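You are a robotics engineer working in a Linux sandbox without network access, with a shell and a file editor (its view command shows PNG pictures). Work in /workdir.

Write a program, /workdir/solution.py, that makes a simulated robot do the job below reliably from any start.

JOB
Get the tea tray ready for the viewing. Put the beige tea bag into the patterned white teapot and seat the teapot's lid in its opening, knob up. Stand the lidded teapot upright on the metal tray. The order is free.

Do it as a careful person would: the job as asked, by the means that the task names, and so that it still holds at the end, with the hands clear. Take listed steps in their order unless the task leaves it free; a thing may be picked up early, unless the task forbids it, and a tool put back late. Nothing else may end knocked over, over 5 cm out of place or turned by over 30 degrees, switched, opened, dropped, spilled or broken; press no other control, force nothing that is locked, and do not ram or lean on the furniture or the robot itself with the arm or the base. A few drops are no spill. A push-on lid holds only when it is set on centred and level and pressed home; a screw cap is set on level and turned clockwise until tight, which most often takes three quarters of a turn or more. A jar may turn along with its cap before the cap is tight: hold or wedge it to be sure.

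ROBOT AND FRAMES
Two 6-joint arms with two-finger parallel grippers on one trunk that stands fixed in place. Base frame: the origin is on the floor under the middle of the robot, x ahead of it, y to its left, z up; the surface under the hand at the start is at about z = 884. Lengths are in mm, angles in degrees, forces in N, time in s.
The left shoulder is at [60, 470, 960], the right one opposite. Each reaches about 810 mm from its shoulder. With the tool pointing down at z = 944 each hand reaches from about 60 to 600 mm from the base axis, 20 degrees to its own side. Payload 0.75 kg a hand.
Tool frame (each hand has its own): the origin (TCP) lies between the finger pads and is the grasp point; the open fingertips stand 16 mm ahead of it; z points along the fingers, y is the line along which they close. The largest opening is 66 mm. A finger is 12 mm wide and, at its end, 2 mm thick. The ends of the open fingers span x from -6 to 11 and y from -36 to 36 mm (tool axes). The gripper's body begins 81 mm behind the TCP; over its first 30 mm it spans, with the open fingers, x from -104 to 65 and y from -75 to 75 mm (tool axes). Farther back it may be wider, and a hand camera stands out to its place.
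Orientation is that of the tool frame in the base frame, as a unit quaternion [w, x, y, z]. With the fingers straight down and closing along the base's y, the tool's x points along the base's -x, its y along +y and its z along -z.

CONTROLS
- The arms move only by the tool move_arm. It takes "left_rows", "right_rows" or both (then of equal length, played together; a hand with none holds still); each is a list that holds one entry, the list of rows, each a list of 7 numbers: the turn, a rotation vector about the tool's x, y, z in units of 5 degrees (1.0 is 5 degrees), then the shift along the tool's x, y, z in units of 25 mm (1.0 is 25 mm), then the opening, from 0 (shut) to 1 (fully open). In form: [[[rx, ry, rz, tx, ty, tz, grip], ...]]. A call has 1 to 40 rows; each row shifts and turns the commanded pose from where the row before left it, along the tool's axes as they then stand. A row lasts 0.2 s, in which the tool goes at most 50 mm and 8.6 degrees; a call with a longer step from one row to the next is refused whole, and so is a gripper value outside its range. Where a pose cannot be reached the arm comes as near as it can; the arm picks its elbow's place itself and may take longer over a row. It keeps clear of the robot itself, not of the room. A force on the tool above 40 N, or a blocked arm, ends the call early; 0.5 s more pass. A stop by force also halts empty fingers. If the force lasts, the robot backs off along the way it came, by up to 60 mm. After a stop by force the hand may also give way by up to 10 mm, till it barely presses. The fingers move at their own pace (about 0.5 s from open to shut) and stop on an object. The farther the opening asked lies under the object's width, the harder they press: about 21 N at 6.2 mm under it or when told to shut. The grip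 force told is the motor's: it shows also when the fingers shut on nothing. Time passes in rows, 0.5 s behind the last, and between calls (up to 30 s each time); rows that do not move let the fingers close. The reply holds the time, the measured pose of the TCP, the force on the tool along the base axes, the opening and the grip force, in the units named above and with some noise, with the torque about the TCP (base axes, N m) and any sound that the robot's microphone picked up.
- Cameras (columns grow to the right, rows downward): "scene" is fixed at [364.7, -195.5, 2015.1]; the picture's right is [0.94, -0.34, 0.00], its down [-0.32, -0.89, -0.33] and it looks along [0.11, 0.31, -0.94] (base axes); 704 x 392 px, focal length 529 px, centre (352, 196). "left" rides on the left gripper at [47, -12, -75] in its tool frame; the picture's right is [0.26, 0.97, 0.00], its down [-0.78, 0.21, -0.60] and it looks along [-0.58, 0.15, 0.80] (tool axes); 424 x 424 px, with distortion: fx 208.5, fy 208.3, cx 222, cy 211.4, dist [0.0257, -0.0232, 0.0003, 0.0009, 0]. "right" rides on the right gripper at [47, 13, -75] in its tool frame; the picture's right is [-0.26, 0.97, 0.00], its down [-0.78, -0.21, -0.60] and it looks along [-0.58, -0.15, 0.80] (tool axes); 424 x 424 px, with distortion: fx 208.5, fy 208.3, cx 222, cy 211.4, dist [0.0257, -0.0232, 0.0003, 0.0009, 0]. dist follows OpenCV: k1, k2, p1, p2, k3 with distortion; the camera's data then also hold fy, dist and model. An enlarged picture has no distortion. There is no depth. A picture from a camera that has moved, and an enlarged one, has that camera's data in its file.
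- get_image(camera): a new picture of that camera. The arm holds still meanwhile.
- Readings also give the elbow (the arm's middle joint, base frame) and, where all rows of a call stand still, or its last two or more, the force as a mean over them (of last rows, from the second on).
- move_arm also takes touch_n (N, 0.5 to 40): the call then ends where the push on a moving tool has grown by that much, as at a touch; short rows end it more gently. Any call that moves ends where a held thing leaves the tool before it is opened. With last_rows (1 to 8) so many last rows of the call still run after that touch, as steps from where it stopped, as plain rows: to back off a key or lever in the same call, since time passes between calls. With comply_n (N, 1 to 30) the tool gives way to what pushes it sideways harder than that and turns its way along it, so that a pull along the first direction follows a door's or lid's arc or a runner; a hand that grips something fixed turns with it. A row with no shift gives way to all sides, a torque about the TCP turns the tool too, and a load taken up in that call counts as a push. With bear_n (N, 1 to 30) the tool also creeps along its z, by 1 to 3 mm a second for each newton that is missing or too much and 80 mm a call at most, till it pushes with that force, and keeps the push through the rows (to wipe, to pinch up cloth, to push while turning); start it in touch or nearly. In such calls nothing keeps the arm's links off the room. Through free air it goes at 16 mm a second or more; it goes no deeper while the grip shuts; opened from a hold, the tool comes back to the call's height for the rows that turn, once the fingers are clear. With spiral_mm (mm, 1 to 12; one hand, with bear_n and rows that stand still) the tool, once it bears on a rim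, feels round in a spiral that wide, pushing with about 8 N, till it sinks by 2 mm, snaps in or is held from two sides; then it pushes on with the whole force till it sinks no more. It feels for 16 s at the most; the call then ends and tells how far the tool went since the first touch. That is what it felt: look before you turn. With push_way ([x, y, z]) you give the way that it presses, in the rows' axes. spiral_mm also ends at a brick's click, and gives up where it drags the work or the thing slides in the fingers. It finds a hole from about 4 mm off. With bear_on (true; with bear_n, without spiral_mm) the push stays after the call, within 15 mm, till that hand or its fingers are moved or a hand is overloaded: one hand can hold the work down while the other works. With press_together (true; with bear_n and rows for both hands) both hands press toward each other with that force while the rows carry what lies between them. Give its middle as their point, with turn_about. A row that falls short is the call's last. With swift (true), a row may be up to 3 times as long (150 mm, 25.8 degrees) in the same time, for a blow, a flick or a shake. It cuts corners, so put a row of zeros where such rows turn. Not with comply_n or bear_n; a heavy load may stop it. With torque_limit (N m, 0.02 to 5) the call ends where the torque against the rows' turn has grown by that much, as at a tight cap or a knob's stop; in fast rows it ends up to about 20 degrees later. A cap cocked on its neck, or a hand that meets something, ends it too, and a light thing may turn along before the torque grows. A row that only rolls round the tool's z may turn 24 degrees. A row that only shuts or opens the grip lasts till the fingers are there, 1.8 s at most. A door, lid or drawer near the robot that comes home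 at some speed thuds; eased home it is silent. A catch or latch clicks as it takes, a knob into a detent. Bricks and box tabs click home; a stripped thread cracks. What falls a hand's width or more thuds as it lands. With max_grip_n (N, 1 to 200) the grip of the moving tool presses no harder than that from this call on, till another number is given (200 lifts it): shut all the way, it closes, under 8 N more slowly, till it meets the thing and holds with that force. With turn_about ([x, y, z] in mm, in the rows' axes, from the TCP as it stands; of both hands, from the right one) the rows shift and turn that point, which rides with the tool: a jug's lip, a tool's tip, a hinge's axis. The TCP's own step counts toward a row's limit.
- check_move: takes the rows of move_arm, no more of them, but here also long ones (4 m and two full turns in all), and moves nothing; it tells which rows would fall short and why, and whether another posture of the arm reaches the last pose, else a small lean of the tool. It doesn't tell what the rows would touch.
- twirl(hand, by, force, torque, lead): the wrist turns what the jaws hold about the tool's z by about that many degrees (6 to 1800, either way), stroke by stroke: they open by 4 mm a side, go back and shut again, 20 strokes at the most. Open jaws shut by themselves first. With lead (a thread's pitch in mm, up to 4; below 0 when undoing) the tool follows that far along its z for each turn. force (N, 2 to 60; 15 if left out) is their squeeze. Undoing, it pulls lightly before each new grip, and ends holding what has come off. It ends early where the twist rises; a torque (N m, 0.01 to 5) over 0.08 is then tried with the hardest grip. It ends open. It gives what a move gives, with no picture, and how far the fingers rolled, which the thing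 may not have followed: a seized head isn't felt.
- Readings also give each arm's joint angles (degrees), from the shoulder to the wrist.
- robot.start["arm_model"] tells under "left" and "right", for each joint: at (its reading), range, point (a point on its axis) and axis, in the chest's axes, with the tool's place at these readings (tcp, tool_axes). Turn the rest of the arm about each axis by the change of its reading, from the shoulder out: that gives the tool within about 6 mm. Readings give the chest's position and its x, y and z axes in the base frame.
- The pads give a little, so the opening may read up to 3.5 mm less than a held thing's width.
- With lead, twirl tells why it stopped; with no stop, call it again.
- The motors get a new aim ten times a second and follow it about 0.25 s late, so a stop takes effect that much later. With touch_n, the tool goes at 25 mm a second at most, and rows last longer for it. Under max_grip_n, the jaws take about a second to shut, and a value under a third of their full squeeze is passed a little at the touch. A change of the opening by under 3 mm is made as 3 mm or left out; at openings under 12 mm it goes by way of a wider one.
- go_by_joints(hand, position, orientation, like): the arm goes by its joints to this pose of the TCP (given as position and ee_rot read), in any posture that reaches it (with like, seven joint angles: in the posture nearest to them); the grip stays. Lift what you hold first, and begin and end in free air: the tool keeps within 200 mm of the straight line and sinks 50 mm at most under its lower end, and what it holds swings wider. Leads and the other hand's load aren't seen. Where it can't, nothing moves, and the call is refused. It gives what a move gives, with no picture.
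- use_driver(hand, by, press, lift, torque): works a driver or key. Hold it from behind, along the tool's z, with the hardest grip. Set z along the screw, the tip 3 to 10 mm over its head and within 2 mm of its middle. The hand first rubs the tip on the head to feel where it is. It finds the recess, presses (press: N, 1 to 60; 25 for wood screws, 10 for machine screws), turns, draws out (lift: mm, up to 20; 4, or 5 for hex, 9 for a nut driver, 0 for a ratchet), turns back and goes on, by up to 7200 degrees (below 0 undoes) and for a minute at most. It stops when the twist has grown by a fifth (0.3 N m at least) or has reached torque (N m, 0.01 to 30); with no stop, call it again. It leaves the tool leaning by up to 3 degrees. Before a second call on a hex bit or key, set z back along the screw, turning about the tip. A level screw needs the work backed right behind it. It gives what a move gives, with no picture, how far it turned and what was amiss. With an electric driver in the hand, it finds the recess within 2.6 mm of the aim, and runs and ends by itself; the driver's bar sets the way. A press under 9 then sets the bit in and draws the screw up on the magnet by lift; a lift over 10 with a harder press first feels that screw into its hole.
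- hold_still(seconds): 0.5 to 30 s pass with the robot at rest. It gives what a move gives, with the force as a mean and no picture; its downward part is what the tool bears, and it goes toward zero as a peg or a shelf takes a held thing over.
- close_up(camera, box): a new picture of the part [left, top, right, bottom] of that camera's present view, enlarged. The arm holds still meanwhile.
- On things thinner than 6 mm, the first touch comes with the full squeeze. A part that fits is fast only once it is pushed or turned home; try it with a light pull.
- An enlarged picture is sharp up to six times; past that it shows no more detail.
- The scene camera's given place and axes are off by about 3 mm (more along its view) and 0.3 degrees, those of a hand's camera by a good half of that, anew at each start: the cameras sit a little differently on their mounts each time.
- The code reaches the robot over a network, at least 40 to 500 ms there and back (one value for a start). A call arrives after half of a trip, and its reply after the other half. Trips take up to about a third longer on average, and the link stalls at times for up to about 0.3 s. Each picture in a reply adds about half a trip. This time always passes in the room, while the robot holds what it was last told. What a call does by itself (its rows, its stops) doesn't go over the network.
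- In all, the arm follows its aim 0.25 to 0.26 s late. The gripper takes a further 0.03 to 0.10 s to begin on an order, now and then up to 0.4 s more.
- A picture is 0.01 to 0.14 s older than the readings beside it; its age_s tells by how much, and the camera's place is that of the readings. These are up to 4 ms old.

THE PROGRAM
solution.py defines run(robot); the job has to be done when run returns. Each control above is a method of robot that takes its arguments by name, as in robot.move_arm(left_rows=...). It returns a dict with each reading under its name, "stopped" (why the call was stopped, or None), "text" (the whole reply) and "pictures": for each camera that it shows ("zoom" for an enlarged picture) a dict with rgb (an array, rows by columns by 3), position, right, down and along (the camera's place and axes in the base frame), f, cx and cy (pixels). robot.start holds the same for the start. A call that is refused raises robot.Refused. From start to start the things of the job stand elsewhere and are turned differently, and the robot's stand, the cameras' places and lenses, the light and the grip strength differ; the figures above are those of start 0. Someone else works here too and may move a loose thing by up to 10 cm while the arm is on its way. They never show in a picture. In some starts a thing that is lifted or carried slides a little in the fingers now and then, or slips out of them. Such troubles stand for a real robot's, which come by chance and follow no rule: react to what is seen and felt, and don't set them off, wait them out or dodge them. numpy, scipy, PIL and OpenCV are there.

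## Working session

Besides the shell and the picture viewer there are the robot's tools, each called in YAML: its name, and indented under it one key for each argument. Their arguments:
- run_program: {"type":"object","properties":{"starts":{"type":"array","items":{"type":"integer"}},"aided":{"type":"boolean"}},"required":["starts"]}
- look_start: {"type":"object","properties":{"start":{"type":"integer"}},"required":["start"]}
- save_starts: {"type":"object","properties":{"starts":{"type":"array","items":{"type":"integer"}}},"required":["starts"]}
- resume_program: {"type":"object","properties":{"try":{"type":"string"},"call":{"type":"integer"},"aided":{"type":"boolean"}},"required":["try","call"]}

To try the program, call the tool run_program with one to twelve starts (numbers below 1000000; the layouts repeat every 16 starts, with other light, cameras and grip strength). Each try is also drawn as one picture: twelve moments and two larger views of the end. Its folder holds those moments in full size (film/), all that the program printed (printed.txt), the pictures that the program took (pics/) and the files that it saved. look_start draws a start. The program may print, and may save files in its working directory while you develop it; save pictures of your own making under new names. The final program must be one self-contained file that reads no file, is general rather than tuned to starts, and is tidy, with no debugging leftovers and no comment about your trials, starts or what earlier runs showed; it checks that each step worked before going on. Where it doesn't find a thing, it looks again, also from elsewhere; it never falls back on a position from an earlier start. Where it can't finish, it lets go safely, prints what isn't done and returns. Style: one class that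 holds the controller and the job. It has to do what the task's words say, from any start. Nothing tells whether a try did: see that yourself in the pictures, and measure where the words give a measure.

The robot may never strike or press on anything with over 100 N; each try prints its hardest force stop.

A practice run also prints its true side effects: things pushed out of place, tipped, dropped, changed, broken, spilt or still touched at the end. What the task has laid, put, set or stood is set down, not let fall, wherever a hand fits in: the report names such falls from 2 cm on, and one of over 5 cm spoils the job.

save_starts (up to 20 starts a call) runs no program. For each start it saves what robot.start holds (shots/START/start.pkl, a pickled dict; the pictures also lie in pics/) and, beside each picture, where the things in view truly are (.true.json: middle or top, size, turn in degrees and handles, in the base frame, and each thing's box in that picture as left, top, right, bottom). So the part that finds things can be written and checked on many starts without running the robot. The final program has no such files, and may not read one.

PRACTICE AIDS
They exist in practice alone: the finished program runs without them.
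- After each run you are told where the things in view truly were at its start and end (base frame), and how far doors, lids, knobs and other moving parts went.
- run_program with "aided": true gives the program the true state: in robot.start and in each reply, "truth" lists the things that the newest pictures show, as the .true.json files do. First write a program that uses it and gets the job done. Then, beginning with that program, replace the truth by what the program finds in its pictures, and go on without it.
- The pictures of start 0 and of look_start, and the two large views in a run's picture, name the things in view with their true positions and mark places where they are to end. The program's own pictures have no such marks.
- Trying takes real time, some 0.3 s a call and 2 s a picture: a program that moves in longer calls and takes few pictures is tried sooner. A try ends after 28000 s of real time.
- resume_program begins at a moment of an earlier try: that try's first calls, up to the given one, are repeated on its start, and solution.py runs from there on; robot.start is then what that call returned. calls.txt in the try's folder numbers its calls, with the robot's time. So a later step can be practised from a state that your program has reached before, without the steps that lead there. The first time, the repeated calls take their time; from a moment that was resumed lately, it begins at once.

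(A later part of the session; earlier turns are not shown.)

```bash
            self.require(seen >= 2, f"the {hand} hand does not see the teapot")
        except RuntimeError:
            self.belief, self.doubt = before
            raise
        self.calibrated.add(hand)

    def choose_hand(self, taking, placing):
        """The hand that best takes a thing and places it; failing that, one that can pass it on over the counter."""
        direct = min(SIDES, key=lambda hand: np.min(taking[hand] + placing[hand]))
        hand = direct if np.min(taking[direct] + placing[direct]) < 900 else min(SIDES, key=lambda hand: np.min(taking[hand]))
        if hand not in self.calibrated:
            self.calibrate(hand)
        return hand

    # ---- the tea bag

    def bag_stances(self, hand):
        cost, R = self.stances(hand, [self.bag.at + 3 * UP], (0, 70), self.obstacles("pot", "lid"), 56)
        askew = (self.heading(R[..., 1]) - self.bag.yaw + 45) % 90 - 45
        return cost + 0.06 * askew**2, R

    def mouth_stances(self, hand):
        return self.stances(hand, [self.pot.at + POT_HEIGHT * UP], (-25, 30, 100), self.obstacles(), most=39)

    def holds_bag(self, hand):
        view = self.close_up(hand)
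        p, R = view.pose
        ground = np.median(self.yellowness(view.rgb[view.grey > np.percentile(view.grey, 70)]))
        return np.percentile(self.yellow_at(view, p + R @ FINGERTIP, 16), 97) > ground + 0.11

    def bag_shows_inside(self, hand):
        for back, aside in ((65, 15), (65, 45), (90, 0)):
            self.look_at(hand, self.pot.at + POT_HEIGHT * UP, back, aside=aside)
            view = self.see_pot(hand)
            if view:
                plain, yellowest = np.percentile(self.yellow_at(view, self.pot.at + POT_HEIGHT * UP, 25), [15, 98])
                if yellowest > plain + 0.13:
                    return True
        return False

    def pick_up_bag(self, hand):
        for back, move in ((85, self.travel), (45, self.line)):
            R = self.cheapest(*self.bag_stances(hand), "the tea bag")
            move(hand, self.bag.at - back * R[:, 2], R)
            view = self.close_up(hand)
            seen = [self.measure_bag(view, at) for _, at in self.seek_bag(view, self.bag.at, 15)[:2]]
            if not any(seen):
                self.mistaken.append(self.bag.at)
            self.require(any(seen), "the tea bag is not where it was seen")
            self.bag = next(filter(None, seen))
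        R = self.cheapest(*self.bag_stances(hand), "the tea bag")
        self.grip(hand, 56)
        self.settle(hand, self.bag.at + 28 * UP - R @ FINGERTIP, R, 2.5, 15)
        self.line(hand, self.bag.at + 12 * UP - R @ FINGERTIP, R, 6)
        self.require(self.touch_down(hand, 35), "the fingers do not meet the counter")
        self.grip(hand, 0)
        self.load = SimpleNamespace(name="bag", hand=hand, base=FINGERTIP, level=R)
        self.back_off(hand, 45)
        self.require(self.holds_bag(hand), "the tea bag is not in the fingers")

    def put_bag_in(self):
        bag = self.find(self.bag, self.seek_bag, self.measure_bag, 70)
        if not bag and self.bag_let_in:
            self.bag_in = True
            return
        self.require(bag, "the tea bag is not to be seen")
        self.bag, self.bag_let_in = bag, False
        self.ground.append(bag.at)
        hand = self.choose_hand(*({hand: stances(hand)[0].min() for hand in SIDES}
                                  for stances in (self.bag_stances, self.mouth_stances)))
        self.pick_up_bag(hand)
        for _ in range(4):
            R, at = self.cheapest(*self.mouth_stances(hand), "the teapot"), self.pot.at
            self.travel(hand, at + POT_HEIGHT * UP - 105 * R[:, 2], R)
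            self.require(self.see_pot(hand), "the teapot is not where it was seen")
            if np.linalg.norm(self.pot.at - at) < 25:
                self.line(hand, self.pot.at + POT_HEIGHT * UP - 55 * R[:, 2], R)
                self.require(self.see_pot(hand), "the teapot is not where it was seen")
                if np.linalg.norm(self.pot.at - at) < 25:
                    break
        self.require(self.holds_bag(hand), "the tea bag has slipped out")
        mouth, deep = self.pot.at + POT_HEIGHT * UP - R @ FINGERTIP, 30 * R[2, 2] ** 2
        self.settle(hand, mouth - 16 * R[:, 2], R, 1.5, 15)
        for depth, width in ((deep, 22), (deep / 2, 36)):
            self.line(hand, mouth + depth * R[:, 2], R, 8)
            self.grip(hand, width)
        self.load, self.bag_let_in = None, True
        self.back_off(hand, 65)
        self.grip(hand, 66)
        self.bag_in = self.bag_shows_inside(hand)

    # ---- the lid

    def knob_stances(self, hand):
        columns = self.obstacles() if self.pot.lidded else self.obstacles("pot")
        return self.stances(hand, [self.lid.at + (KNOB_HEIGHT - 6) * UP], (0, 75), columns, 36)

    def seat_stances(self, hand):
        knob = self.pot.at + (LID_SEAT + KNOB_HEIGHT - 6) * UP
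        return self.stances(hand, [knob, knob + 45 * UP], (0, 40), self.obstacles(), 36)

    def holds_lid(self, hand):
        return 10 < self.reading[hand + "_grip_width"] < 18

    def pick_up_lid(self, hand):
        cost, R = self.knob_stances(hand)
        onward = np.minimum(self.seat_stances(hand)[0].min(axis=0), 900 + 2 * np.abs(3 * np.arange(cost.shape[1]) - 33))
        R, floor = self.cheapest(cost + onward, R, "the lid"), self.lid.at[2]
        for back, move in ((80, self.travel), (40, self.line)):
            move(hand, self.lid.at + KNOB_HEIGHT * UP - back * R[:, 2], R)
            view = self.close_up(hand)
            fit = self.pinpoint(view, LID, self.lid.at, 30 if back == 80 else 10)
            if fit.score < 0.27:
                self.mistaken.append(self.lid.at)
            self.require(fit.score >= 0.27, "the lid is not where it was seen")
            if self.pot.lidded:
                self.lid.at = fit.at + KNOB_HEIGHT * (fit.lean[:, 2] - UP)
            elif fit.share > 0.5 or back == 80:
                self.lid.at = self.learn_from_hand(view, "lid", fit, floor, np.array([0.6, 0.6, 1, 2, 2]) / fit.share**2)
        self.grip(hand, 36)
        self.settle(hand, self.lid.at + KNOB_HEIGHT * UP - R @ PAD, R, 0.7, 10)
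        self.grip(hand, 0)
        self.require(self.holds_lid(hand), "the lid's knob is not in the fingers")
        p, R = self.true_pose(hand)
        self.load = SimpleNamespace(name="lid", hand=hand, base=PAD - KNOB_HEIGHT * R[2], level=R)
        self.pot.lidded = False
        self.line(hand, p + 20 * UP, R, 8)

    def see_held_lid(self, view):
        """Finds how the lid now hangs in the fingers."""
        p, R = view.pose
        lean = R @ self.load.level.T
        knob = p + R @ self.load.base + KNOB_HEIGHT * lean[:, 2]
        leans = [self.turn(swung * R[:, 1]) @ lean for swung in (0, -8, 8, -16, 16)]
        fit = max((self.fit(view, LID, knob - KNOB_HEIGHT * lean[:, 2], lean, 0.2, 0.1, (10, 5, 2, 2)) for lean in leans),
                  key=lambda fit: fit.share)
        if fit.share > 0.33:
            self.load.base = R.T @ (fit.at - p)
            if fit.lean[:, 2] @ lean[:, 2] < math.cos(math.radians(3)):
                self.load.level = fit.lean.T @ R

    def level_at(self, hand, places):
        """The attitudes, facing away from the shoulder, in which the load is level at these places."""
        facing = self.heading(self.load.level[:, 1]) - 90
        return self.about_z(self.heading(places - self.shoulder(hand)) - facing) @ self.load.level

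    def pot_shows_under_lid(self, hand):
        view = self.close_up(hand)
        points, outward = self.outline(view, POT_BODY, self.pot.at)
        shifts = self.lattice(4, 1.0).reshape(-1, 3)
        return self.agreement(view, self.grain(view, 1.0), self.pot.at + points, outward, shifts).max() > 0.17

    def lid_sits_level(self, hand):
        """Judges the lid on the pot by the first look that shows it well."""
        for back, roll in ((55, 0), (60, 40), (60, -40)):
            self.look_at(hand, self.pot.at + (LID_SEAT + 8) * UP, back, roll)
            view = self.close_up(hand)
            fit = self.pinpoint(view, LID, self.pot.at + LID_SEAT * UP, 10)
            off = fit.top - self.pot.at - (LID_SEAT + LID.sharp[0][1]) * UP
            if fit.share > 0.45 and fit.lean[2, 2] > math.cos(math.radians(6)) and np.linalg.norm(off) < 8:
                return True
        return False

    def put_lid_on(self):
        if self.pot.lidded:
            self.lid = SimpleNamespace(at=self.pot.at + LID_SEAT * UP)
        else:
            lid = self.find(self.lid, self.seek_lid, self.measure_lid, 70)
            self.require(lid, "the lid is not to be seen")
            self.lid = lid
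            self.ground.append(lid.at)
            self.learn_from_scene("lid", lid.at, 30 if getattr(lid, "by_hand", False) else 3)
        hand = self.choose_hand(*({hand: stances(hand)[0].min(axis=0) for hand in SIDES}
                                  for stances in (self.knob_stances, self.seat_stances)))
        self.pick_up_lid(hand)
        p, R = self.true_pose(hand)
        self.line(hand, np.r_[p[:2], self.pot.at[2] + LID_SEAT + 35 - (R @ self.load.base)[2]], R)
        steady = 0
        for _ in range(6):
            seat, R = self.pot.at + LID_SEAT * UP, self.level_at(hand, self.pot.at)
            beside = seat + (35, 25)[steady] * UP + (58, 48)[steady] * R[:, 1] - R @ self.load.base
            self.require(self.strain(hand, beside, R) < NEVER, "the teapot is out of reach")
            self.line(hand, beside, R)
            view = self.see_pot(hand)
            self.require(view, "the teapot is not where it was seen")
            self.require(self.holds_lid(hand), "the lid has slipped out")
            self.see_held_lid(view)
            steady = steady + 1 if np.linalg.norm(self.pot.at + LID_SEAT * UP - seat) < 20 else 0
            if steady == 2:
                break
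        R = self.level_at(hand, self.pot.at)
        seat = self.pot.at + LID_SEAT * UP - R @ self.load.base
        self.line(hand, seat + 20 * UP, R)
        self.settle(hand, seat + 12 * UP, R, 0.8, 8)
        for height in (8, 4, 1):
            self.line(hand, seat + height * UP, R, 4)
        self.require(self.pot_shows_under_lid(hand) or self.touch_down(hand, 8), "the teapot is not under the lid")
        self.grip(hand, 36)
        self.load, self.pot.lidded = None, True
        self.back_off(hand, 45)
        self.grip(hand, 66)
        self.lid_seated = self.lid_sits_level(hand)

    # ---- the pot

    def hold_pose(self, hold, at, yaw):
        R = self.attitude(yaw + hold.side + 180, hold.lean, hold.roll)
        return at + hold.out * self.way(yaw + hold.side) + hold.up * UP - R @ FINGERTIP, R

    def inset(self, at):
        """How far the pot's foot is within the tray's flat."""
        return -self.beyond_tray(at).max(axis=-1) - POT_FOOT

    def room(self, at, yaw):
        """How far the held pot stays from the cups and from the tray when its foot is at these places."""
        cups = rim = np.inf
        for along, across, radius, underside in HELD_COLUMNS:
            column = at + self.about_z(yaw) @ [along, across, underside]
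            for centre, size, top in self.tray.columns:
                gap = np.linalg.norm((column - centre)[..., :2], axis=-1) - radius - size
                cups = np.minimum(cups, np.where(column[..., 2] < top + 22, gap, np.inf))
            if underside < TRAY_RIM + 6:
                rim = np.minimum(rim, np.linalg.norm(np.maximum(self.beyond_tray(column) - 15, 0), axis=-1) - radius)
        return cups, rim

    def taking_cost(self, hand, hold, at, yaw):
        p, R = self.hold_pose(hold, at, yaw)
        back = p - 45 * R[..., 2]
        return 4 * sum(self.strain(hand, q, R) for q in (p, back, back + 50 * UP))

    @staticmethod
    def flood(ends, toll, steps):
        """The least cost from each node of a lattice to an end."""
        cost = np.minimum(ends + toll, NEVER)
        while True:
            better = np.minimum(cost, toll + grey_erosion(cost, structure=-steps, mode="wrap"))
            if np.array_equal(better, cost):
                return cost
            cost = better

    def plan_pot(self):
        """The next move of the pot: onto the tray or, where that is awkward, to a better stand on the counter."""
        x, y, _ = self.pot.at
        low_end, high_end = np.min(self.ground, axis=0), np.max(self.ground, axis=0)
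        xs = x + 15 * np.arange(-int((x - low_end[0]) / 15 + 0.5) - 1, (high_end[0] + 150 - x) / 15)
        ys = y + 15 * np.arange(-int((y - low_end[1] + 220) / 15), (high_end[1] + 220 - y) / 15)
        yaw = self.pot.yaw + 10.0 * np.arange(36)
        at = np.stack(np.meshgrid(xs, ys, [COUNTER_Z], indexing="ij"), axis=-1)
        here = np.abs(xs - x).argmin(), np.abs(ys - y).argmin(), 0
        fence = np.pad(np.zeros((len(xs) - 2, len(ys) - 2, 1)), [(1, 1), (1, 1), (0, 0)], constant_values=NEVER)
        steps = 15 * np.linalg.norm(np.indices((3, 3, 3)) - 1, axis=0)
        passing, standing = (self.room(at + lift * UP, yaw)[0] + 0 * fence for lift in (LOW_LIFT, TRAY_FLOOR))
        plans, onward = [], NEVER
        for hand in SIDES:
            low, high = (self.strain(hand, *self.hold_pose(BRACED, at + lift * UP, yaw)) for lift in (LOW_LIFT, HIGH_LIFT))
            over = high + 150 < low + self.squeeze(passing)
            toll = fence + np.where(over, high + 150, low + self.squeeze(passing))
            cost = self.flood(6 * (self.squeeze(standing) + self.squeeze(self.inset(at)) + low), toll, steps)
            total = cost + self.taking_cost(hand, BRACED, at, yaw) + 600 * (hand not in self.calibrated)
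            onward = np.minimum(onward, total)
            plans.append((total[here], hand, BRACED, cost, toll, np.where(over, HIGH_LIFT, LOW_LIFT)))
        if min(plan[0] for plan in plans) > 2500:
            clear = np.minimum(standing, self.room(at, yaw)[1] + 10)
            tight = self.squeeze(np.maximum(clear, 8 * (clear >= clear[here] - 2)))
            stands = onward + 6 * self.squeeze(clear) + NEVER * ((at[..., 1] < low_end[1]) | (at[..., 1] > high_end[1]))
            for hand in SIDES:
                for hold in (BRACED, *PINCHES):
                    taking = self.taking_cost(hand, hold, self.pot.at, self.pot.yaw)
                    if taking < NEVER:
                        lift = 22.0 * (hold is BRACED)
                        toll = fence + tight + 20 + self.strain(hand, *self.hold_pose(hold, at + lift * UP, yaw))
                        cost = self.flood(stands, toll, steps)
                        extra = 700 + 500 * (hold is not BRACED) + 500 * (hold.side > 0) + 600 * (hand not in self.calibrated)
                        plans.append((cost[here] + taking + extra, hand, hold, cost, toll, np.full(cost.shape, lift)))
        total, hand, hold, cost, toll, lifts = min(plans, key=lambda plan: plan[0])
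        self.require(total < NEVER, "there is no way to bring the teapot onto the tray")
        nodes, moves = [np.array(here)], np.indices((3, 3, 3)).reshape(3, -1).T - 1
        while True:
            around = nodes[-1] + moves
            index = around[:, 0], around[:, 1], around[:, 2] % 36
            rest = np.where(steps.ravel() > 0, cost[index] + steps.ravel(), np.inf)
            if rest.min() + toll[index][13] > cost[index][13] + 1e-6:
                break
            nodes.append(around[rest.argmin()])
        i, j, k = np.array(nodes).T
        way = np.c_[xs[i], ys[j], COUNTER_Z + maximum_filter1d(lifts[i, j, k % 36], 3), self.pot.yaw + 10.0 * k]
        return SimpleNamespace(hand=hand, hold=hold, way=way, cost=total)

    def spout_is_gone(self):
        """Whether the scene camera has a free view of where the spout's mouth should be, and it is not there."""
        spot = self.pot.at - SPOUT_OUT * self.way(self.pot.yaw)
        view = self.view("scene", spot, 100)
        return not self.spout_holes(view, spot, 20) and self.is_white(view, spot + POT_HEIGHT * UP)

    def tray_has_moved(self):
        view = self.view("scene", self.tray.at, 330)
        there = self.match_tray(view, self.tray.at, 10, 5.0, [self.tray.yaw])[0]
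        return self.match_tray(view, self.tray.at, 110, 5.0, [self.tray.yaw])[0] > there + 0.08

    def holds_pot(self, hand):
        return 3 < self.reading[hand + "_grip_width"] < 28

    def take_hold_of_pot(self, hand, hold):
        p, R = self.hold_pose(hold, self.pot.at, self.pot.yaw)
        self.travel(hand, p - 45 * R[:, 2] + 50 * UP, R)
        self.see_pot(hand, 12)
        p, R = self.hold_pose(hold, self.pot.at, self.pot.yaw)
        self.require(not self.spout_is_gone(), "the teapot was moved")
        self.line(hand, p - 45 * R[:, 2], R)
        self.grip(hand, 44)
        self.require(not self.spout_is_gone(), "the teapot was moved")
        self.settle(hand, p + 9 * self.way(self.pot.yaw + hold.side), R, 1.5, 10)
        self.line(hand, p, R, 4)
        self.grip(hand, 0)
        self.require(self.holds_pot(hand), "the teapot is not in the fingers")
        self.load = SimpleNamespace(name="pot", hand=hand, hold=hold, way=[])

    def carry_pot(self, way):
        """Takes the held pot along a way of (x, y, z, heading), with its corners rounded."""
        hand, hold = self.load.hand, self.load.hold
        way = gaussian_filter1d(np.pad(np.repeat(way, 2, axis=0), [(4, 6), (0, 0)], "edge"), 1.6, axis=0, mode="nearest")
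        self.settle(hand, *self.hold_pose(hold, way[0, :3], way[0, 3]), 3 if hold is BRACED else 10, 8)
        for part in np.array_split(way, math.ceil(len(way) / 24)):
            self.require(self.holds_pot(hand), "the teapot has slipped out")
            self.follow(hand, [self.joints_for(hand, *self.hold_pose(hold, node[:3], node[3])) for node in part])
            self.load.way += list(part[::2])
        self.settle(hand, *self.hold_pose(hold, way[-1, :3], way[-1, 3]), 3 if hold is BRACED else 10, 8)

    def set_pot_down(self, node):
        hand, hold = self.load.hand, self.load.hold
        self.pot.at, self.pot.yaw = np.r_[node[:2], self.floor_under(node)], node[3]
        if hold is BRACED:
            self.line(hand, *self.hold_pose(hold, self.pot.at + 18 * UP, self.pot.yaw), 5)
            self.require(self.touch_down(hand, 45), "nothing bears the teapot")
        self.grip(hand, 36)
        self.load = None
        self.back_off(hand, 60, 12)
        self.grip(hand, 66)

    def move_pot(self):
        plan = self.plan_pot()
        if plan.hand not in self.calibrated:
            self.calibrate(plan.hand)
        self.take_hold_of_pot(plan.hand, plan.hold)
        plan.way[0, :2] = self.pot.at[:2]
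        self.carry_pot(plan.way)
        self.require(self.holds_pot(plan.hand), "the teapot has slipped out")
        self.require(not self.tray_has_moved(), "the tray was moved")
        self.set_pot_down(plan.way[-1])

    # ---- the whole job

    def lay_down_load(self):
        """Lays the bag or the lid on a free part of the counter, as near to the other hand as may be."""
        hand, base = self.load.hand, self.load.base
        low_end, high_end = np.min(self.ground, axis=0), np.max(self.ground, axis=0)
        places = np.stack(np.meshgrid(np.arange(low_end[0], high_end[0], 10), np.arange(low_end[1] - 60, high_end[1], 10),
                                      [COUNTER_Z]), axis=-1).reshape(-1, 3)
        R, other = self.level_at(hand, places), self.shoulder(hand) * [1, -1, 1]
        room = self.beyond_tray(places).max(axis=-1) - 15
        for at, radius, _ in self.obstacles("pot", "lid" if self.load.name == "bag" else None):
            room = np.minimum(room, np.linalg.norm((places - at)[:, :2], axis=-1) - radius)
        cost = (self.squeeze(room - 45) + 4 * self.strain(hand, places - R @ base, R)
                + self.crowding(places - R @ base, R, 56, self.obstacles("pot")) + np.linalg.norm(places - other, axis=-1))
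        place, R = (self.cheapest(cost, choices, "a free place") for choices in (places, R))
        self.travel(hand, place + 18 * UP - R @ base, R)
        self.touch_down(hand, 40)

    def let_go(self):
        """Sets down whatever is still held, and clears both hands."""
        load = self.load
        if load and load.name == "pot" and self.holds_pot(load.hand) and load.way:
            way = np.array(load.way[::-1])
            self.carry_pot(way)
            self.set_pot_down(way[-1])
        elif load and load.name == "pot" and self.holds_pot(load.hand):
            self.touch_down(load.hand, HIGH_LIFT + 30)
        elif load and load.name != "pot":
            self.back_off(load.hand, 30)
            if (self.holds_lid if load.name == "lid" else self.holds_bag)(load.hand):
                self.lay_down_load()
        self.load = None
        for hand in SIDES:
            if self.opening[hand] < 1 or self.true_pose(hand)[0][2] < CLEAR_Z - 60:
                self.grip(hand, max(36, 66 * self.opening[hand]))
                self.back_off(hand, 50)
                self.grip(hand, 66)
        self.park(*SIDES)

    def steps_left(self):
        on_tray = self.pot and self.inset(self.pot.at) > -4
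        return [(step, name) for done, step, name in
                ((self.bag_in, self.put_bag_in, "put the tea bag into the teapot"),
                 (self.lid_seated, self.put_lid_on, "seat the lid on the teapot"),
                 (on_tray, self.move_pot, "stand the teapot on the tray")) if not done]

    def work(self):
        troubles = (RuntimeError, self.robot.Refused)
        for _ in range(16):
            try:
                self.let_go()
                self.survey()
                if not self.steps_left():
                    print("Done: the lidded teapot stands on the tray with the tea bag in it.")
                    return
                for hand in SIDES:
                    near = np.linalg.norm(self.pot.at - self.shoulder(hand)) < 760
                    if near and hand not in self.calibrated and not self.pot.lidded:
                        self.calibrate(hand)
                step, name = self.steps_left()[0]
                print("Next:", name)
                step()
            except troubles as trouble:
                print("Trouble:", trouble)
        try:
            self.let_go()
        except troubles as trouble:
            print("Trouble:", trouble)
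        print("Not done:", "; ".join(name for _, name in self.steps_left()) or "the last check")
E
cat > main.py <<'E'


def run(robot):
    TeaTray(robot).work()
E
cat > dev.py <<'E'

import pickle,traceback,time
np.set_printoptions(precision=1,suppress=True,linewidth=200)
class Dev(TeaTray):
    def __init__(s,robot):
        s.log=[('start',robot.start)]; s.T={}; s.stack=[]; s.notes=[]; s.fits=[]
        s.eat(robot.start)
        super().__init__(robot)
    def eat(s,o):
        for t in o.get('truth',[]) or []:
            if t['name']!='teacup': s.T.setdefault(t['name'],{}).update(t)
    def call(s,control,**a):
        o=super().call(control,**a); s.eat(o)
        s.log.append(('pic' if o.get('pictures') else 'move',dict(o,tag='/'.join(s.stack[-2:]),cam=a.get('camera'),args=a,belief=s.belief.copy(),shift={h:m.shift for h,m in s.mount.items()},T=pickle.loads(pickle.dumps(s.T)))))
        if o.get('stopped'): s.note('   STOP',o['stopped'],'q2',[round(s.joints(h)[2]) for h in SIDES])
        return o
    def note(s,*a): s.notes.append(' '.join(str(x) for x in ('#%d'%(len(s.log)-1),)+a).replace('. ',' ').replace('.]',']'))
    def save(s):
        pickle.dump(s.log,open('log.pkl','wb')); open('notes.txt','w').write('\n'.join(s.notes)+'\n')
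    def require(s,c,t):
        if not c: s.note('!!',t)
        TeaTray.require(c,t)
    def tr(s):
        if 'teapot' not in s.T: return ''
        b,p,l=s.T.get('tea bag',{}),s.T['teapot'],s.T.get('teapot lid',{})
        return 'T bag %s pot %s %s t%s lid %s t%s'%tuple(np.array(x) for x in(b.get('centre'),p['centre'],p['yaw'],p['tilt'],l.get('centre'),l.get('tilt')))
    def pinpoint(s,*a):
        f=super().pinpoint(*a); s.fits.append(f); return f
    def fs(s): f=s.fits[-1]; return '%.2f/%.2f t%.0f'%(f.score,f.share,np.degrees(np.arccos(min(f.lean[2,2],1))))
    def touch_down(s,h,d):
        z=s.true_pose(h)[0][2]; n=len(s.log); r=super().touch_down(h,d)
        s.note('touch',r,'sunk %.1f steps %d'%(z-s.true_pose(h)[0][2],len(s.log)-n),'tipz %.1f'%((s.true_pose(h)[0]+s.true_pose(h)[1]@FINGERTIP)[2]-885),np.array(s.reading[h+'_force']),'q2 %.0f'%s.joints(h)[2]); return r
def wrap(name,show):
    base=getattr(Dev,name)
    def f(s,*a,**k):
        s.stack.append(name); at=s.pot.at.copy() if s.pot else None
        try: r=base(s,*a,**k)
        finally: s.stack.pop()
        t=show(s,a,r,at)
        if t is not None: s.note(name,t)
        return r
    setattr(Dev,name,f)
W=lambda s,h:'w%.1f f%.0f q2 %.0f lean %.0f'%(s.reading[h+'_grip_width'],s.reading[h+'_grip_force'],s.joints(h)[2],np.degrees(np.arccos(-s.true_pose(h)[1][2,2])))
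def carried(s,a,r,at):
    s.close_up(s.load.hand,[0,0,424,424]); return W(s,s.load.hand)+' '+s.tr()
for n,sh in dict(
  survey=lambda s,a,r,at:'pot %s %.0f lidded %d (%s) tray %s %.0f cols %d inset %.0f %s'%(s.pot.at,s.pot.yaw,s.pot.lidded,s.fs(),s.tray.at[:2],s.tray.yaw,len(s.tray.columns),s.inset(s.pot.at),s.tr()),
  find=lambda s,a,r,at:None if a[1].__name__ in('seek_tray','seek_pot') and r and not getattr(r,'by_hand',0) else '%s %s %s'%(a[1].__name__,r and r.at,getattr(r,'by_hand','')),
  measure_lid=lambda s,a,r,at:s.fs(),
  measure_pot=lambda s,a,r,at:None if r else 'NONE '+(s.fs() if s.fits else ''),
  see_pot=lambda s,a,r,at:'%s %s %s d%s'%(a[0][0],bool(r),s.fs(),s.pot.at-at),
  calibrate=lambda s,a,r,at:'%s %s'%(a[0],s.mount[a[0]].shift),
  pick_up_bag=lambda s,a,r,at:a[0]+' '+W(s,a[0]),
  holds_bag=lambda s,a,r,at:None if r else 'False',
  bag_shows_inside=lambda s,a,r,at:'%s %s'%(r,s.tr()),
  pick_up_lid=lambda s,a,r,at:a[0]+' '+W(s,a[0])+' '+s.fs()+' %s'%s.lid.at,
  see_held_lid=lambda s,a,r,at:'%s'%(s.load.level@(s.load.base-PAD)+28*UP),
  pot_shows_under_lid=lambda s,a,r,at:'%s %s'%(r,W(s,a[0])),
  lid_sits_level=lambda s,a,r,at:'%s %s off %s'%(r,s.fs(),s.fits[-1].top-s.pot.at-96.1*UP),
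  plan_pot=lambda s,a,r,at:'%s side %d lean %d cost %d %s -> %s n%d maxlift %.0f'%(r.hand,r.hold.side,r.hold.lean,r.cost,r.way[0].round(),r.way[-1].round(),len(r.way),r.way[:,2].max()-885),
  take_hold_of_pot=lambda s,a,r,at:W(s,a[0]),
  carry_pot=carried,
  set_pot_down=lambda s,a,r,at:None, lay_down_load=lambda s,a,r,at:'done', spout_is_gone=lambda s,a,r,at:r or None, tray_has_moved=lambda s,a,r,at:r or None,
  ).items(): wrap(n,sh)
def run(robot):
    s=Dev(robot)
    try: s.work()
    except Exception: s.note(traceback.format_exc()); raise
    finally: s.save()
E
cat > build.sh <<'E'
if [ "$1" = final ]; then cat core.py sight.py things.py job.py main.py > solution.py; else cat core.py sight.py things.py job.py dev.py > solution.py; fi
python3 -c "import ast;ast.parse(open('solution.py').read())"; wc -l solution.py
E
sh build.sh; python3 -m pyflakes solution.py 2>/dev/null | head
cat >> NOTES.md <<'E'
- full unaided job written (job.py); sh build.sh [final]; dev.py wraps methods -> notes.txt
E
cd tmp && cat > r1.py <<'E'
from off import *
for i in range(16):
    s=fresh(i); T=layout(i); s.calibrated=set(SIDES)
    s.tray=NS(at=np.r_[T.tray[:2],885],yaw=T.tray_yaw,columns=[c for k in T.cups for c in((k,44,951),(k+58*way(T.tray_yaw),11,945))])
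    s.pot=NS(at=T.pot,yaw=T.yaw,lidded=False); s.lid=NS(at=T.lid); s.bag=NS(at=T.bag,yaw=0); s.ground=[T.pot,T.lid,T.bag,s.tray.at]
    o=''
    def ln(c,R): k=np.unravel_index(c.argmin(),c.shape); return '%4d(%d,%d)'%(min(c.min(),9999),k[0]*7.5-90,k[1]*3)
    for h in SIDES: o+=' %s bag %s %s lid %s %s'%(h[0],ln(*s.bag_stances(h)),ln(*s.mouth_stances(h)),ln(*s.knob_stances(h)),ln(*s.seat_stances(h)))
    s.pot.lidded=True; t=time.time()
    for _ in range(3):
        p=s.plan_pot(); e=p.way[-1]; o+=' | %s%d/%d c%d L%d'%(p.hand[0],p.hold.side,p.hold.lean,p.cost,p.way[:,2].max()-885)
        s.pot.at,s.pot.yaw=np.r_[e[:2],885],e[3]
        if s.inset(s.pot.at)>0: o+=' in%d rm%d'%(s.inset(s.pot.at),s.room(s.pot.at+4*UP,s.pot.yaw)[0]); break
    print(i,o.replace('9999(-90,0)','-'))
E
python3 r1.py
```

```text
1296 solution.py
0  l bag  114(52,42)   12(0,12) lid    0(0,0)   13(0,12) r bag   36(37,21) 9999(0,39) lid 9999(0,0) 9999(0,45) | l0/40 c459 L46 in29 rm31
1  l bag 9999(0,45)   18(0,18) lid    0(0,0)   21(0,21) r bag   14(-30,0)   27(0,27) lid 9999(0,0)   33(0,33) | r0/40 c255 L46 in27 rm30
2  l bag 9999(22,45)   18(0,18) lid    0(0,0)   24(0,24) r bag   15(-37,0)   45(0,39) lid 9999(0,0)   45(0,45) | l0/40 c2454 L46 in7 rm8
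3  l bag  606(45,45)   21(0,21) lid    0(0,0)   27(0,27) r bag   32(37,12)   24(0,24) lid 9999(0,45)   30(0,30) | r0/40 c803 L46 in21 rm19
4  l bag   27(-37,12)    0(0,0) lid    0(0,0)    0(0,0) r bag   34(30,21) 9999(0,0) lid 9999(0,0) 9999(0,0) | l0/40 c1212 L46 in17 rm14
5  l bag  376(-22,36)   12(0,12) lid    0(0,0)   15(0,15) r bag   18(-45,0)   30(0,30) lid 9999(0,0)   36(0,36) | l0/40 c312 L46 in28 rm47
6  l bag   56(-22,42)    0(0,0) lid    0(0,0)    0(0,0) r bag   17(37,0) 9999(0,39) lid 9999(0,0) 9999(0,45) | r0/40 c850 L46 in13 rm39
7  l bag 9999(-7,45)   21(0,21) lid    0(0,0)   27(0,27) r bag   14(-30,0)   12(0,12) lid 9999(0,0)   13(0,12) | l0/40 c1163 L46 in15 rm28
8  l bag  116(75,45)    0(0,0) lid    0(0,0)    0(0,0) r bag   30(30,18)  183(0,39) lid 9999(0,0)  113(0,45) | l0/40 c638 L46 in30 rm45
9  l bag   44(-22,30)    0(0,0) lid    0(0,0)    0(0,0) r bag   19(37,3) 9999(0,0) lid 9999(0,0) 9999(0,0) | l0/40 c1110 L46 in21 rm20
10  l bag   34(-22,24)    0(0,0) lid    0(0,0)    0(0,0) r bag   14(30,0) 9999(0,39) lid 9999(0,0) 9999(0,45) | r0/40 c330 L46 in24 rm34
11  l bag   25(-22,12)    0(0,0) lid    0(0,0)    0(0,0) r bag   18(30,6) 9999(0,0) lid 9999(0,0) 9999(0,0) | l0/0 c1950 L0 | l0/40 c647 L46 in40 rm29
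12  l bag   44(-22,30)    0(0,0) lid    0(0,0)    0(0,0) r bag   19(37,3)  126(0,39) lid 9999(0,0)   80(0,45) | r0/40 c497 L46 in33 rm31
13  l bag   51(52,30)   12(0,12) lid    0(0,0)   15(0,15) r bag   29(30,12) 9999(0,39) lid 9999(0,0) 9999(0,45) | l180/35 c2203 L0 | l0/40 c272 L46 in25 rm44
14  l bag   67(60,42)    0(0,0) lid    0(0,0)    0(0,0) r bag   30(30,15) 9999(0,39) lid 9999(0,0)  249(0,45) | l0/40 c246 L46 in28 rm38
15  l bag   68(67,36)    0(0,0) lid    0(0,0)    0(0,0) r bag   27(30,15)   49(0,39) lid 9999(0,0)   45(0,45) | l0/40 c787 L46 in35 rm31
```

```bash
cd /workdir && cat build.sh && cat core.py
```

```text
if [ "$1" = final ]; then cat core.py sight.py things.py job.py main.py > solution.py; else cat core.py sight.py things.py job.py dev.py > solution.py; fi
python3 -c "import ast;ast.parse(open('solution.py').read())"; wc -l solution.py
import math
from types import SimpleNamespace

import cv2
import numpy as np
from scipy.ndimage import gaussian_filter1d, grey_erosion, maximum_filter1d
from scipy.optimize import least_squares
from scipy.spatial.transform import Rotation

# Lengths are in mm and angles in degrees; heights of things count from the surface they stand on.
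COUNTER_Z = 885.0
CLEAR_Z = COUNTER_Z + 200
UP = np.array([0.0, 0.0, 1.0])
WORK_MIDDLE = np.array([480.0, 110.0, COUNTER_Z])
NEVER = 1e6

SIDES = {"left": -1, "right": 1}
UPPER_ARM, FOREARM, HAND, ELBOW_CRANK = 305.94, 300.0, 200.0, 11.31
JOINT_LOW = np.array([-170, -98, 26, -165, 12, -168])
JOINT_HIGH = np.array([170, 66, 165, 165, 122, 168])
JOINT_SLACK = np.array([0.18, 0.65, 0.45, 0.12, 0.2, 0.15])
# An arm's errors: six joint offsets, two tilts of the tool, three shifts of the shoulder and the sag.
ARM_ERROR_SPREAD = np.array([2, 1.5, 1.5, 4, 2, 3.5, 0.5, 0.5, 6, 6, 3, 0.5])
FINGERTIP, PAD = np.array([3.5, 0.0, 15.5]), np.array([3.5, 0.0, 9.0])
HAND_BODY = np.array([[x, side * y, z] for side in (-1, 1) for x, y, z in
                      ((65, 0, -75), (65, 35, -75), (30, 75, -81), (-30, 75, -81), (-65, 25, -81), (-104, 25, -81),
                       (65, 35, -115), (35, 35, -160), (35, 35, -200))])
HAND_VIEW = [60, 10, 384, 334]

# Turned shapes, as rings of (radius, height, bead); smooth rings show only on the skyline.
POT_HEIGHT, POT_FOOT, SPOUT_OUT, LID_SEAT, KNOB_HEIGHT, CUP_HEIGHT = 93.0, 35.0, 98.5, 88.0, 28.0, 62.0
BELLY = [(radius - 3, 6.0 + 8 * i, 3.0) for i, radius in
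         enumerate((42.3, 46.7, 50.6, 54.3, 55.6, 56.2, 55.9, 54.5, 52.2, 49.9, 42.5))]
POT_BODY = SimpleNamespace(smooth=BELLY, sharp=[], signed=False)
OPEN_POT = SimpleNamespace(smooth=[], sharp=[(33.05, POT_HEIGHT, -2.0)], signed=True)
LID = SimpleNamespace(smooth=[(24, 13, 1), (12, 17.5, 1)], sharp=[(34.1, 8.1, 0.2), (4.25, 29.6, 3)], signed=False)
LIDDED_POT = SimpleNamespace(smooth=BELLY + [(r, z + LID_SEAT, bead) for r, z, bead in LID.smooth],
                             sharp=[(r, z + LID_SEAT, bead) for r, z, bead in LID.sharp], signed=False)
CUP = SimpleNamespace(smooth=[], sharp=[(41.5, 60.5, -1.5), (41.5, 60.5, 1.5)], signed=False)
TRAY_SIZE, TRAY_FLAT = np.array([174.0, 114.0]), np.array([165.0, 105.0])
TRAY_CORNER, TRAY_FLOOR, TRAY_RIM = 35.0, 4.0, 16.0

# Ways to hold the pot: side (0 handle, 180 spout), the fingertips' place from its axis and foot, lean and roll.
# Only fingers that are braced on the belly can lift it; the pinches slide it round on the counter.
BRACED = SimpleNamespace(side=0, out=57.0, up=39.0, lean=40.0, roll=0.0)
PINCHES = [SimpleNamespace(side=side, out=out, up=up, lean=lean, roll=roll) for side, out, up, lean, roll in
           ((0, 88, 52, 0, 0), (0, 88, 52, 0, 180), (180, 81, 60, 35, 0))]
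LOW_LIFT, HIGH_LIFT = 46.0, 98.0
# The standing pot as upright columns: place along the handle's way, radius, top.
POT_COLUMNS = ((0, 56, 82), (0, 38, 97), (75, 22, 78), (-68, 16, 60), (-92, 13, 98))
# The pot and the hand on its handle as columns: place along and across the handle's way, radius, underside.
HELD_COLUMNS = np.array([[0, 0, 47, 0], [0, 0, 56, 16], [-72, 0, 15, 25], [-92, 0, 11, 55], [62, 0, 8, 11],
                         [88, 0, 11, 28], [70, 16, 11, 32], [70, -16, 11, 32], [95, 16, 16, 52], [95, -16, 16, 52],
                         [150, 0, 30, 55]])


class TeaTray:
    def __init__(self, robot):
        self.robot = robot
        self.reading = dict(robot.start)
        self.opening = {hand: 1.0 for hand in SIDES}
        self.slack = {hand: np.zeros(6) for hand in SIDES}
        self.mount = {}
        for hand in SIDES:
            p, R = self.read_pose(hand)
            view = self.as_view(robot.start["pictures"][hand], hand)
            self.mount[hand] = SimpleNamespace(eye=R.T @ (view.eye - p), axes=R.T @ view.axes, shift=np.zeros(3))
        n = len(ARM_ERROR_SPREAD)
        self.slot = {"left": slice(0, n), "right": slice(n, 2 * n), "pot": slice(-4, -2), "lid": slice(-2, None)}
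        self.belief = np.zeros(2 * n + 4)
        self.doubt = np.diag(np.r_[ARM_ERROR_SPREAD, ARM_ERROR_SPREAD, [1000.0] * 4] ** 2)
        self.calibrated = set()
        self.tray = self.pot = self.lid = self.bag = self.load = None
        self.cups, self.ground, self.mistaken = [], [], []
        self.bag_let_in = self.bag_in = self.lid_seated = False

    @staticmethod
    def require(condition, trouble):
        if not condition:
            raise RuntimeError(trouble)

    # ---- geometry

    @staticmethod
    def about(degrees, i, j):
        """Rotations that turn axis i toward axis j, for one angle or an array of them."""
        angle = np.radians(degrees)
        R = np.zeros(np.shape(angle) + (3, 3))
        R[..., i, i] = R[..., j, j] = np.cos(angle)
        R[..., j, i], R[..., i, j], R[..., 3 - i - j, 3 - i - j] = np.sin(angle), -np.sin(angle), 1
        return R

    def about_z(self, degrees):
        return self.about(degrees, 0, 1)

    def about_y(self, degrees):
        return self.about(degrees, 2, 0)

    @staticmethod
    def turn(vector):
        return cv2.Rodrigues(np.radians(np.array(vector, float)))[0]

    @staticmethod
    def turn_of(R):
        return Rotation.from_matrix(R).as_rotvec(degrees=True)

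    @staticmethod
    def heading(vector):
        return np.degrees(np.arctan2(vector[..., 1], vector[..., 0]))

    @staticmethod
    def unit(vectors):
        return vectors / (np.linalg.norm(vectors, axis=-1, keepdims=True) + 1e-12)

    def way(self, degrees):
        return self.about_z(degrees)[..., 0]

    def attitude(self, heading, lean=0.0, roll=0.0):
        """Fingers down, then leant toward the heading, then rolled about their own axis."""
        return self.about_z(heading) @ self.about_y(180 - lean) @ self.about_z(roll)

    @staticmethod
    def shoulder(hand):
        return np.array([60.0, -470.0 * SIDES[hand], 960.0])

    def forward(self, hand, q):
        side = SIDES[hand]
        base = self.about_z(side * q[0])
        forearm = base @ self.about_y(q[1] + q[2])
        R = forearm @ self.about_z(side * q[3]) @ self.about_y(q[4]) @ self.about_z(side * q[5])
        elbow = UPPER_ARM * (base @ self.about_y(q[1] + ELBOW_CRANK))[:, 2]
        return self.shoulder(hand) + elbow + FOREARM * forearm[:, 2] + HAND * R[:, 2], R

    def inverse(self, hand, p, R):
        side = SIDES[hand]
        wrist = p - HAND * R[..., 2] - self.shoulder(hand)
        span = np.clip(np.linalg.norm(wrist, axis=-1), 20.0, UPPER_ARM + FOREARM - 0.01)
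        pitch = np.arctan2(np.linalg.norm(wrist[..., :2], axis=-1), wrist[..., 2])
        upper = np.degrees(pitch - np.arccos((UPPER_ARM**2 + span**2 - FOREARM**2) / (2 * UPPER_ARM * span)))
        lower = np.degrees(pitch + np.arccos((FOREARM**2 + span**2 - UPPER_ARM**2) / (2 * FOREARM * span)))
        yaw = self.heading(wrist)
        M = (self.about_z(yaw) @ self.about_y(lower)).swapaxes(-1, -2) @ R
        return np.stack([side * yaw, upper - ELBOW_CRANK, lower - upper + ELBOW_CRANK, side * self.heading(M[..., 2]),
                         np.degrees(np.arccos(np.clip(M[..., 2, 2], -1, 1))),
                         side * self.heading(M[..., 2, :] * [-1, 1, 0])], axis=-1)

    # ---- where the hands truly are

    def read_pose(self, hand):
        quaternion = np.roll(self.reading[hand + "_ee_rot"], -1)
        return np.array(self.reading[hand + "_position"], float), Rotation.from_quat(quaternion).as_matrix()

    def joints(self, hand):
        return self.inverse(hand, *self.read_pose(hand))

    def true_pose(self, hand, q=None, belief=None):
        """The tool's pose with the arm's estimated joint offsets, sag and mounting errors."""
        q = self.joints(hand) if q is None else q
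        error = (self.belief if belief is None else belief)[self.slot[hand]]
        bent = q + error[:6]
        bent[1] += error[11] * (math.sin(math.radians(q[1] + ELBOW_CRANK)) + 0.4 * math.sin(math.radians(q[1] + q[2])))
        p, R = self.forward(hand, bent)
        return p + error[8:11], R @ self.turn([error[6], error[7], 0])

    def joints_for(self, hand, p, R):
        """The joint readings at which the tool truly has this pose."""
        read_p, read_R = p, R
        for _ in range(4):
            q = self.inverse(hand, read_p, read_R)
            true_p, true_R = self.true_pose(hand, q)
            at_p, at_R = self.forward(hand, q)
            read_p, read_R = at_p + p - true_p, R @ true_R.T @ at_R
        return self.inverse(hand, read_p, read_R)

    @staticmethod
    def leeway(q):
        return np.min(np.minimum(q - JOINT_LOW, JOINT_HIGH - q), axis=-1)

    def forget(self, name):
        slot = self.slot[name]
        self.doubt[slot, :] = self.doubt[:, slot] = 0
        self.doubt[slot, slot] = np.eye(2) * 1000.0**2

    def learn(self, name, misfit, spread):
        """One Kalman step that drives misfit(belief) to zero; a thing that is far off is taken to have been moved."""
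        miss = misfit(self.belief)
        slope = np.array([misfit(self.belief + step) - miss for step in 0.01 * np.eye(len(self.belief))]).T / 0.01
        noise = np.diag(np.square(spread))
        if miss[:2] @ np.linalg.solve((slope @ self.doubt @ slope.T + noise)[:2, :2], miss[:2]) > 16:
            self.forget(name)
        expected = slope @ self.doubt @ slope.T + noise
        gain = self.doubt @ slope.T @ np.linalg.inv(expected)
        self.belief = self.belief - gain @ miss
        self.doubt = self.doubt - gain @ expected @ gain.T

    def learn_from_scene(self, name, point, spread):
        self.forget(name)
        self.learn(name, lambda belief: point[:2] - belief[self.slot[name]], [spread, spread])

    def learn_from_hand(self, view, name, fit, floor, spread):
        """Takes in a hand's sight of a thing that stands level on this floor; gives its place as now estimated."""
        p, R = view.pose
        top, normal, height = R.T @ (fit.top - p), R.T @ fit.lean[:, 2], np.linalg.norm(fit.top - fit.at)
        far = max(np.linalg.norm(top - self.mount[view.camera].eye) / 180, 1) ** 2

        def misfit(belief):
            p, R = self.true_pose(view.camera, view.joints, belief)
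            return np.r_[p + R @ top - np.r_[belief[self.slot[name]], floor + height], np.degrees((R @ normal)[:2])]

        self.learn(name, misfit, far * np.array(spread))
        self.place_view(view)
        return view.pose[0] + view.pose[1] @ top - height * UP

    # ---- motion

    def call(self, control, **arguments):
        reply = getattr(self.robot, control)(**arguments)
        self.reading.update(reply)
        return reply

    def play(self, hand, rows):
        rows = [[*(float(v) for v in row), self.opening[hand]] for row in rows]
        for i in range(0, len(rows), 40):
            stopped = self.call("move_arm", **{hand + "_rows": [rows[i:i + 40]]})["stopped"]
            if stopped:
                self.slack[hand] = np.zeros(6)
                return stopped
        return None

    def rows_for(self, hand, path):
        """Rows that run through joint readings, leading each joint by the slack that its friction takes up."""
        last = self.joints(hand)
        p, R = self.forward(hand, last + self.slack[hand])
        rows = []
        for q in path:
            self.slack[hand] = np.clip(self.slack[hand] + 8 * (q - last), -JOINT_SLACK, JOINT_SLACK)
            last = q
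            next_p, next_R = self.forward(hand, q + self.slack[hand])
            turn = self.turn_of(R.T @ next_R)
            parts = math.ceil(max(np.linalg.norm(turn) / 8.4, np.linalg.norm(next_p - p) / 48, 1e-6))
            for _ in range(parts):
                rows.append(np.r_[turn / 5, R.T @ (next_p - p) / 25] / parts)
                R = R @ self.turn(turn / parts)
            p = next_p
        return rows

    def follow(self, hand, path):
        """Follows a path; friction in a stretched arm can trip the force stop, so there it goes on after one."""
        for _ in range(5):
            stopped = self.play(hand, self.rows_for(hand, path))
            if not stopped or "force" not in stopped or self.joints(hand)[2] > 60:
                break
            path = path[np.abs(np.array(path) - self.joints(hand)).max(axis=1).argmin():]
        self.require(not stopped, f"the {hand} arm was stopped: {stopped}")

    @staticmethod
    def pace(rows):
        """Fractions of a way, eased at both ends."""
        s = np.linspace(0, 1, math.ceil(1.3 * rows + 1e-6) + 1)[1:]
        return s - 0.3 * np.sin(2 * np.pi * s) / (2 * np.pi)

    def swing(self, hand, p, R):
        """Goes to a pose by the joints, without dipping on the way; for free air only."""
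        start, end = self.joints(hand), self.joints_for(hand, p, R)
        floor = min(self.forward(hand, q)[0][2] for q in (start, end)) - 10
        path = []
        for s in self.pace(max(np.max(np.abs(end - start) / [5, 5, 6, 7, 7, 7.5]), 1)):
            q = start + s * (end - start)
            while self.forward(hand, q)[0][2] < floor:
                q[1] -= 0.5
            path.append(q)
        self.follow(hand, path)

    def line(self, hand, p, R=None, step=20.0):
        """Goes to a pose on a straight line, by step mm a row."""
        from_p, from_R = self.true_pose(hand)
        turn = np.zeros(3) if R is None else self.turn_of(R @ from_R.T)
        rows = max(np.linalg.norm(p - from_p) / step, np.linalg.norm(turn) / min(6.0, step / 2))
        self.follow(hand, [self.joints_for(hand, from_p + s * (p - from_p), self.turn(s * turn) @ from_R)
                           for s in self.pace(rows)])

    def settle(self, hand, p, R, within, step):
        """Goes to a pose and takes out what friction and sag leave over."""
        for _ in range(6):
            self.line(hand, p, R, step)
            if np.linalg.norm(self.true_pose(hand)[0] - p) < within:
                return

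    def touch_down(self, hand, depth):
        """Sinks in small steps until the tool lags behind them; tells whether something bore it within that depth."""
        p, R = self.true_pose(hand)
        step, lags = np.r_[0, 0, 0, -2.0 / 25 * R[2]], [0.0]
        while p[2] - self.true_pose(hand)[0][2] < depth:
            if self.play(hand, [step]):
                return True
            lags.append(2.0 * len(lags) - (p[2] - self.true_pose(hand)[0][2]))
            if lags[-1] - min(lags[-7:]) > 8.5:
                self.play(hand, [-2 * step])
                return True
        return False

    def grip(self, hand, width):
        self.opening[hand] = width / 66.0
        self.play(hand, np.zeros((3, 6)))
        return self.reading[hand + "_grip_width"]
```

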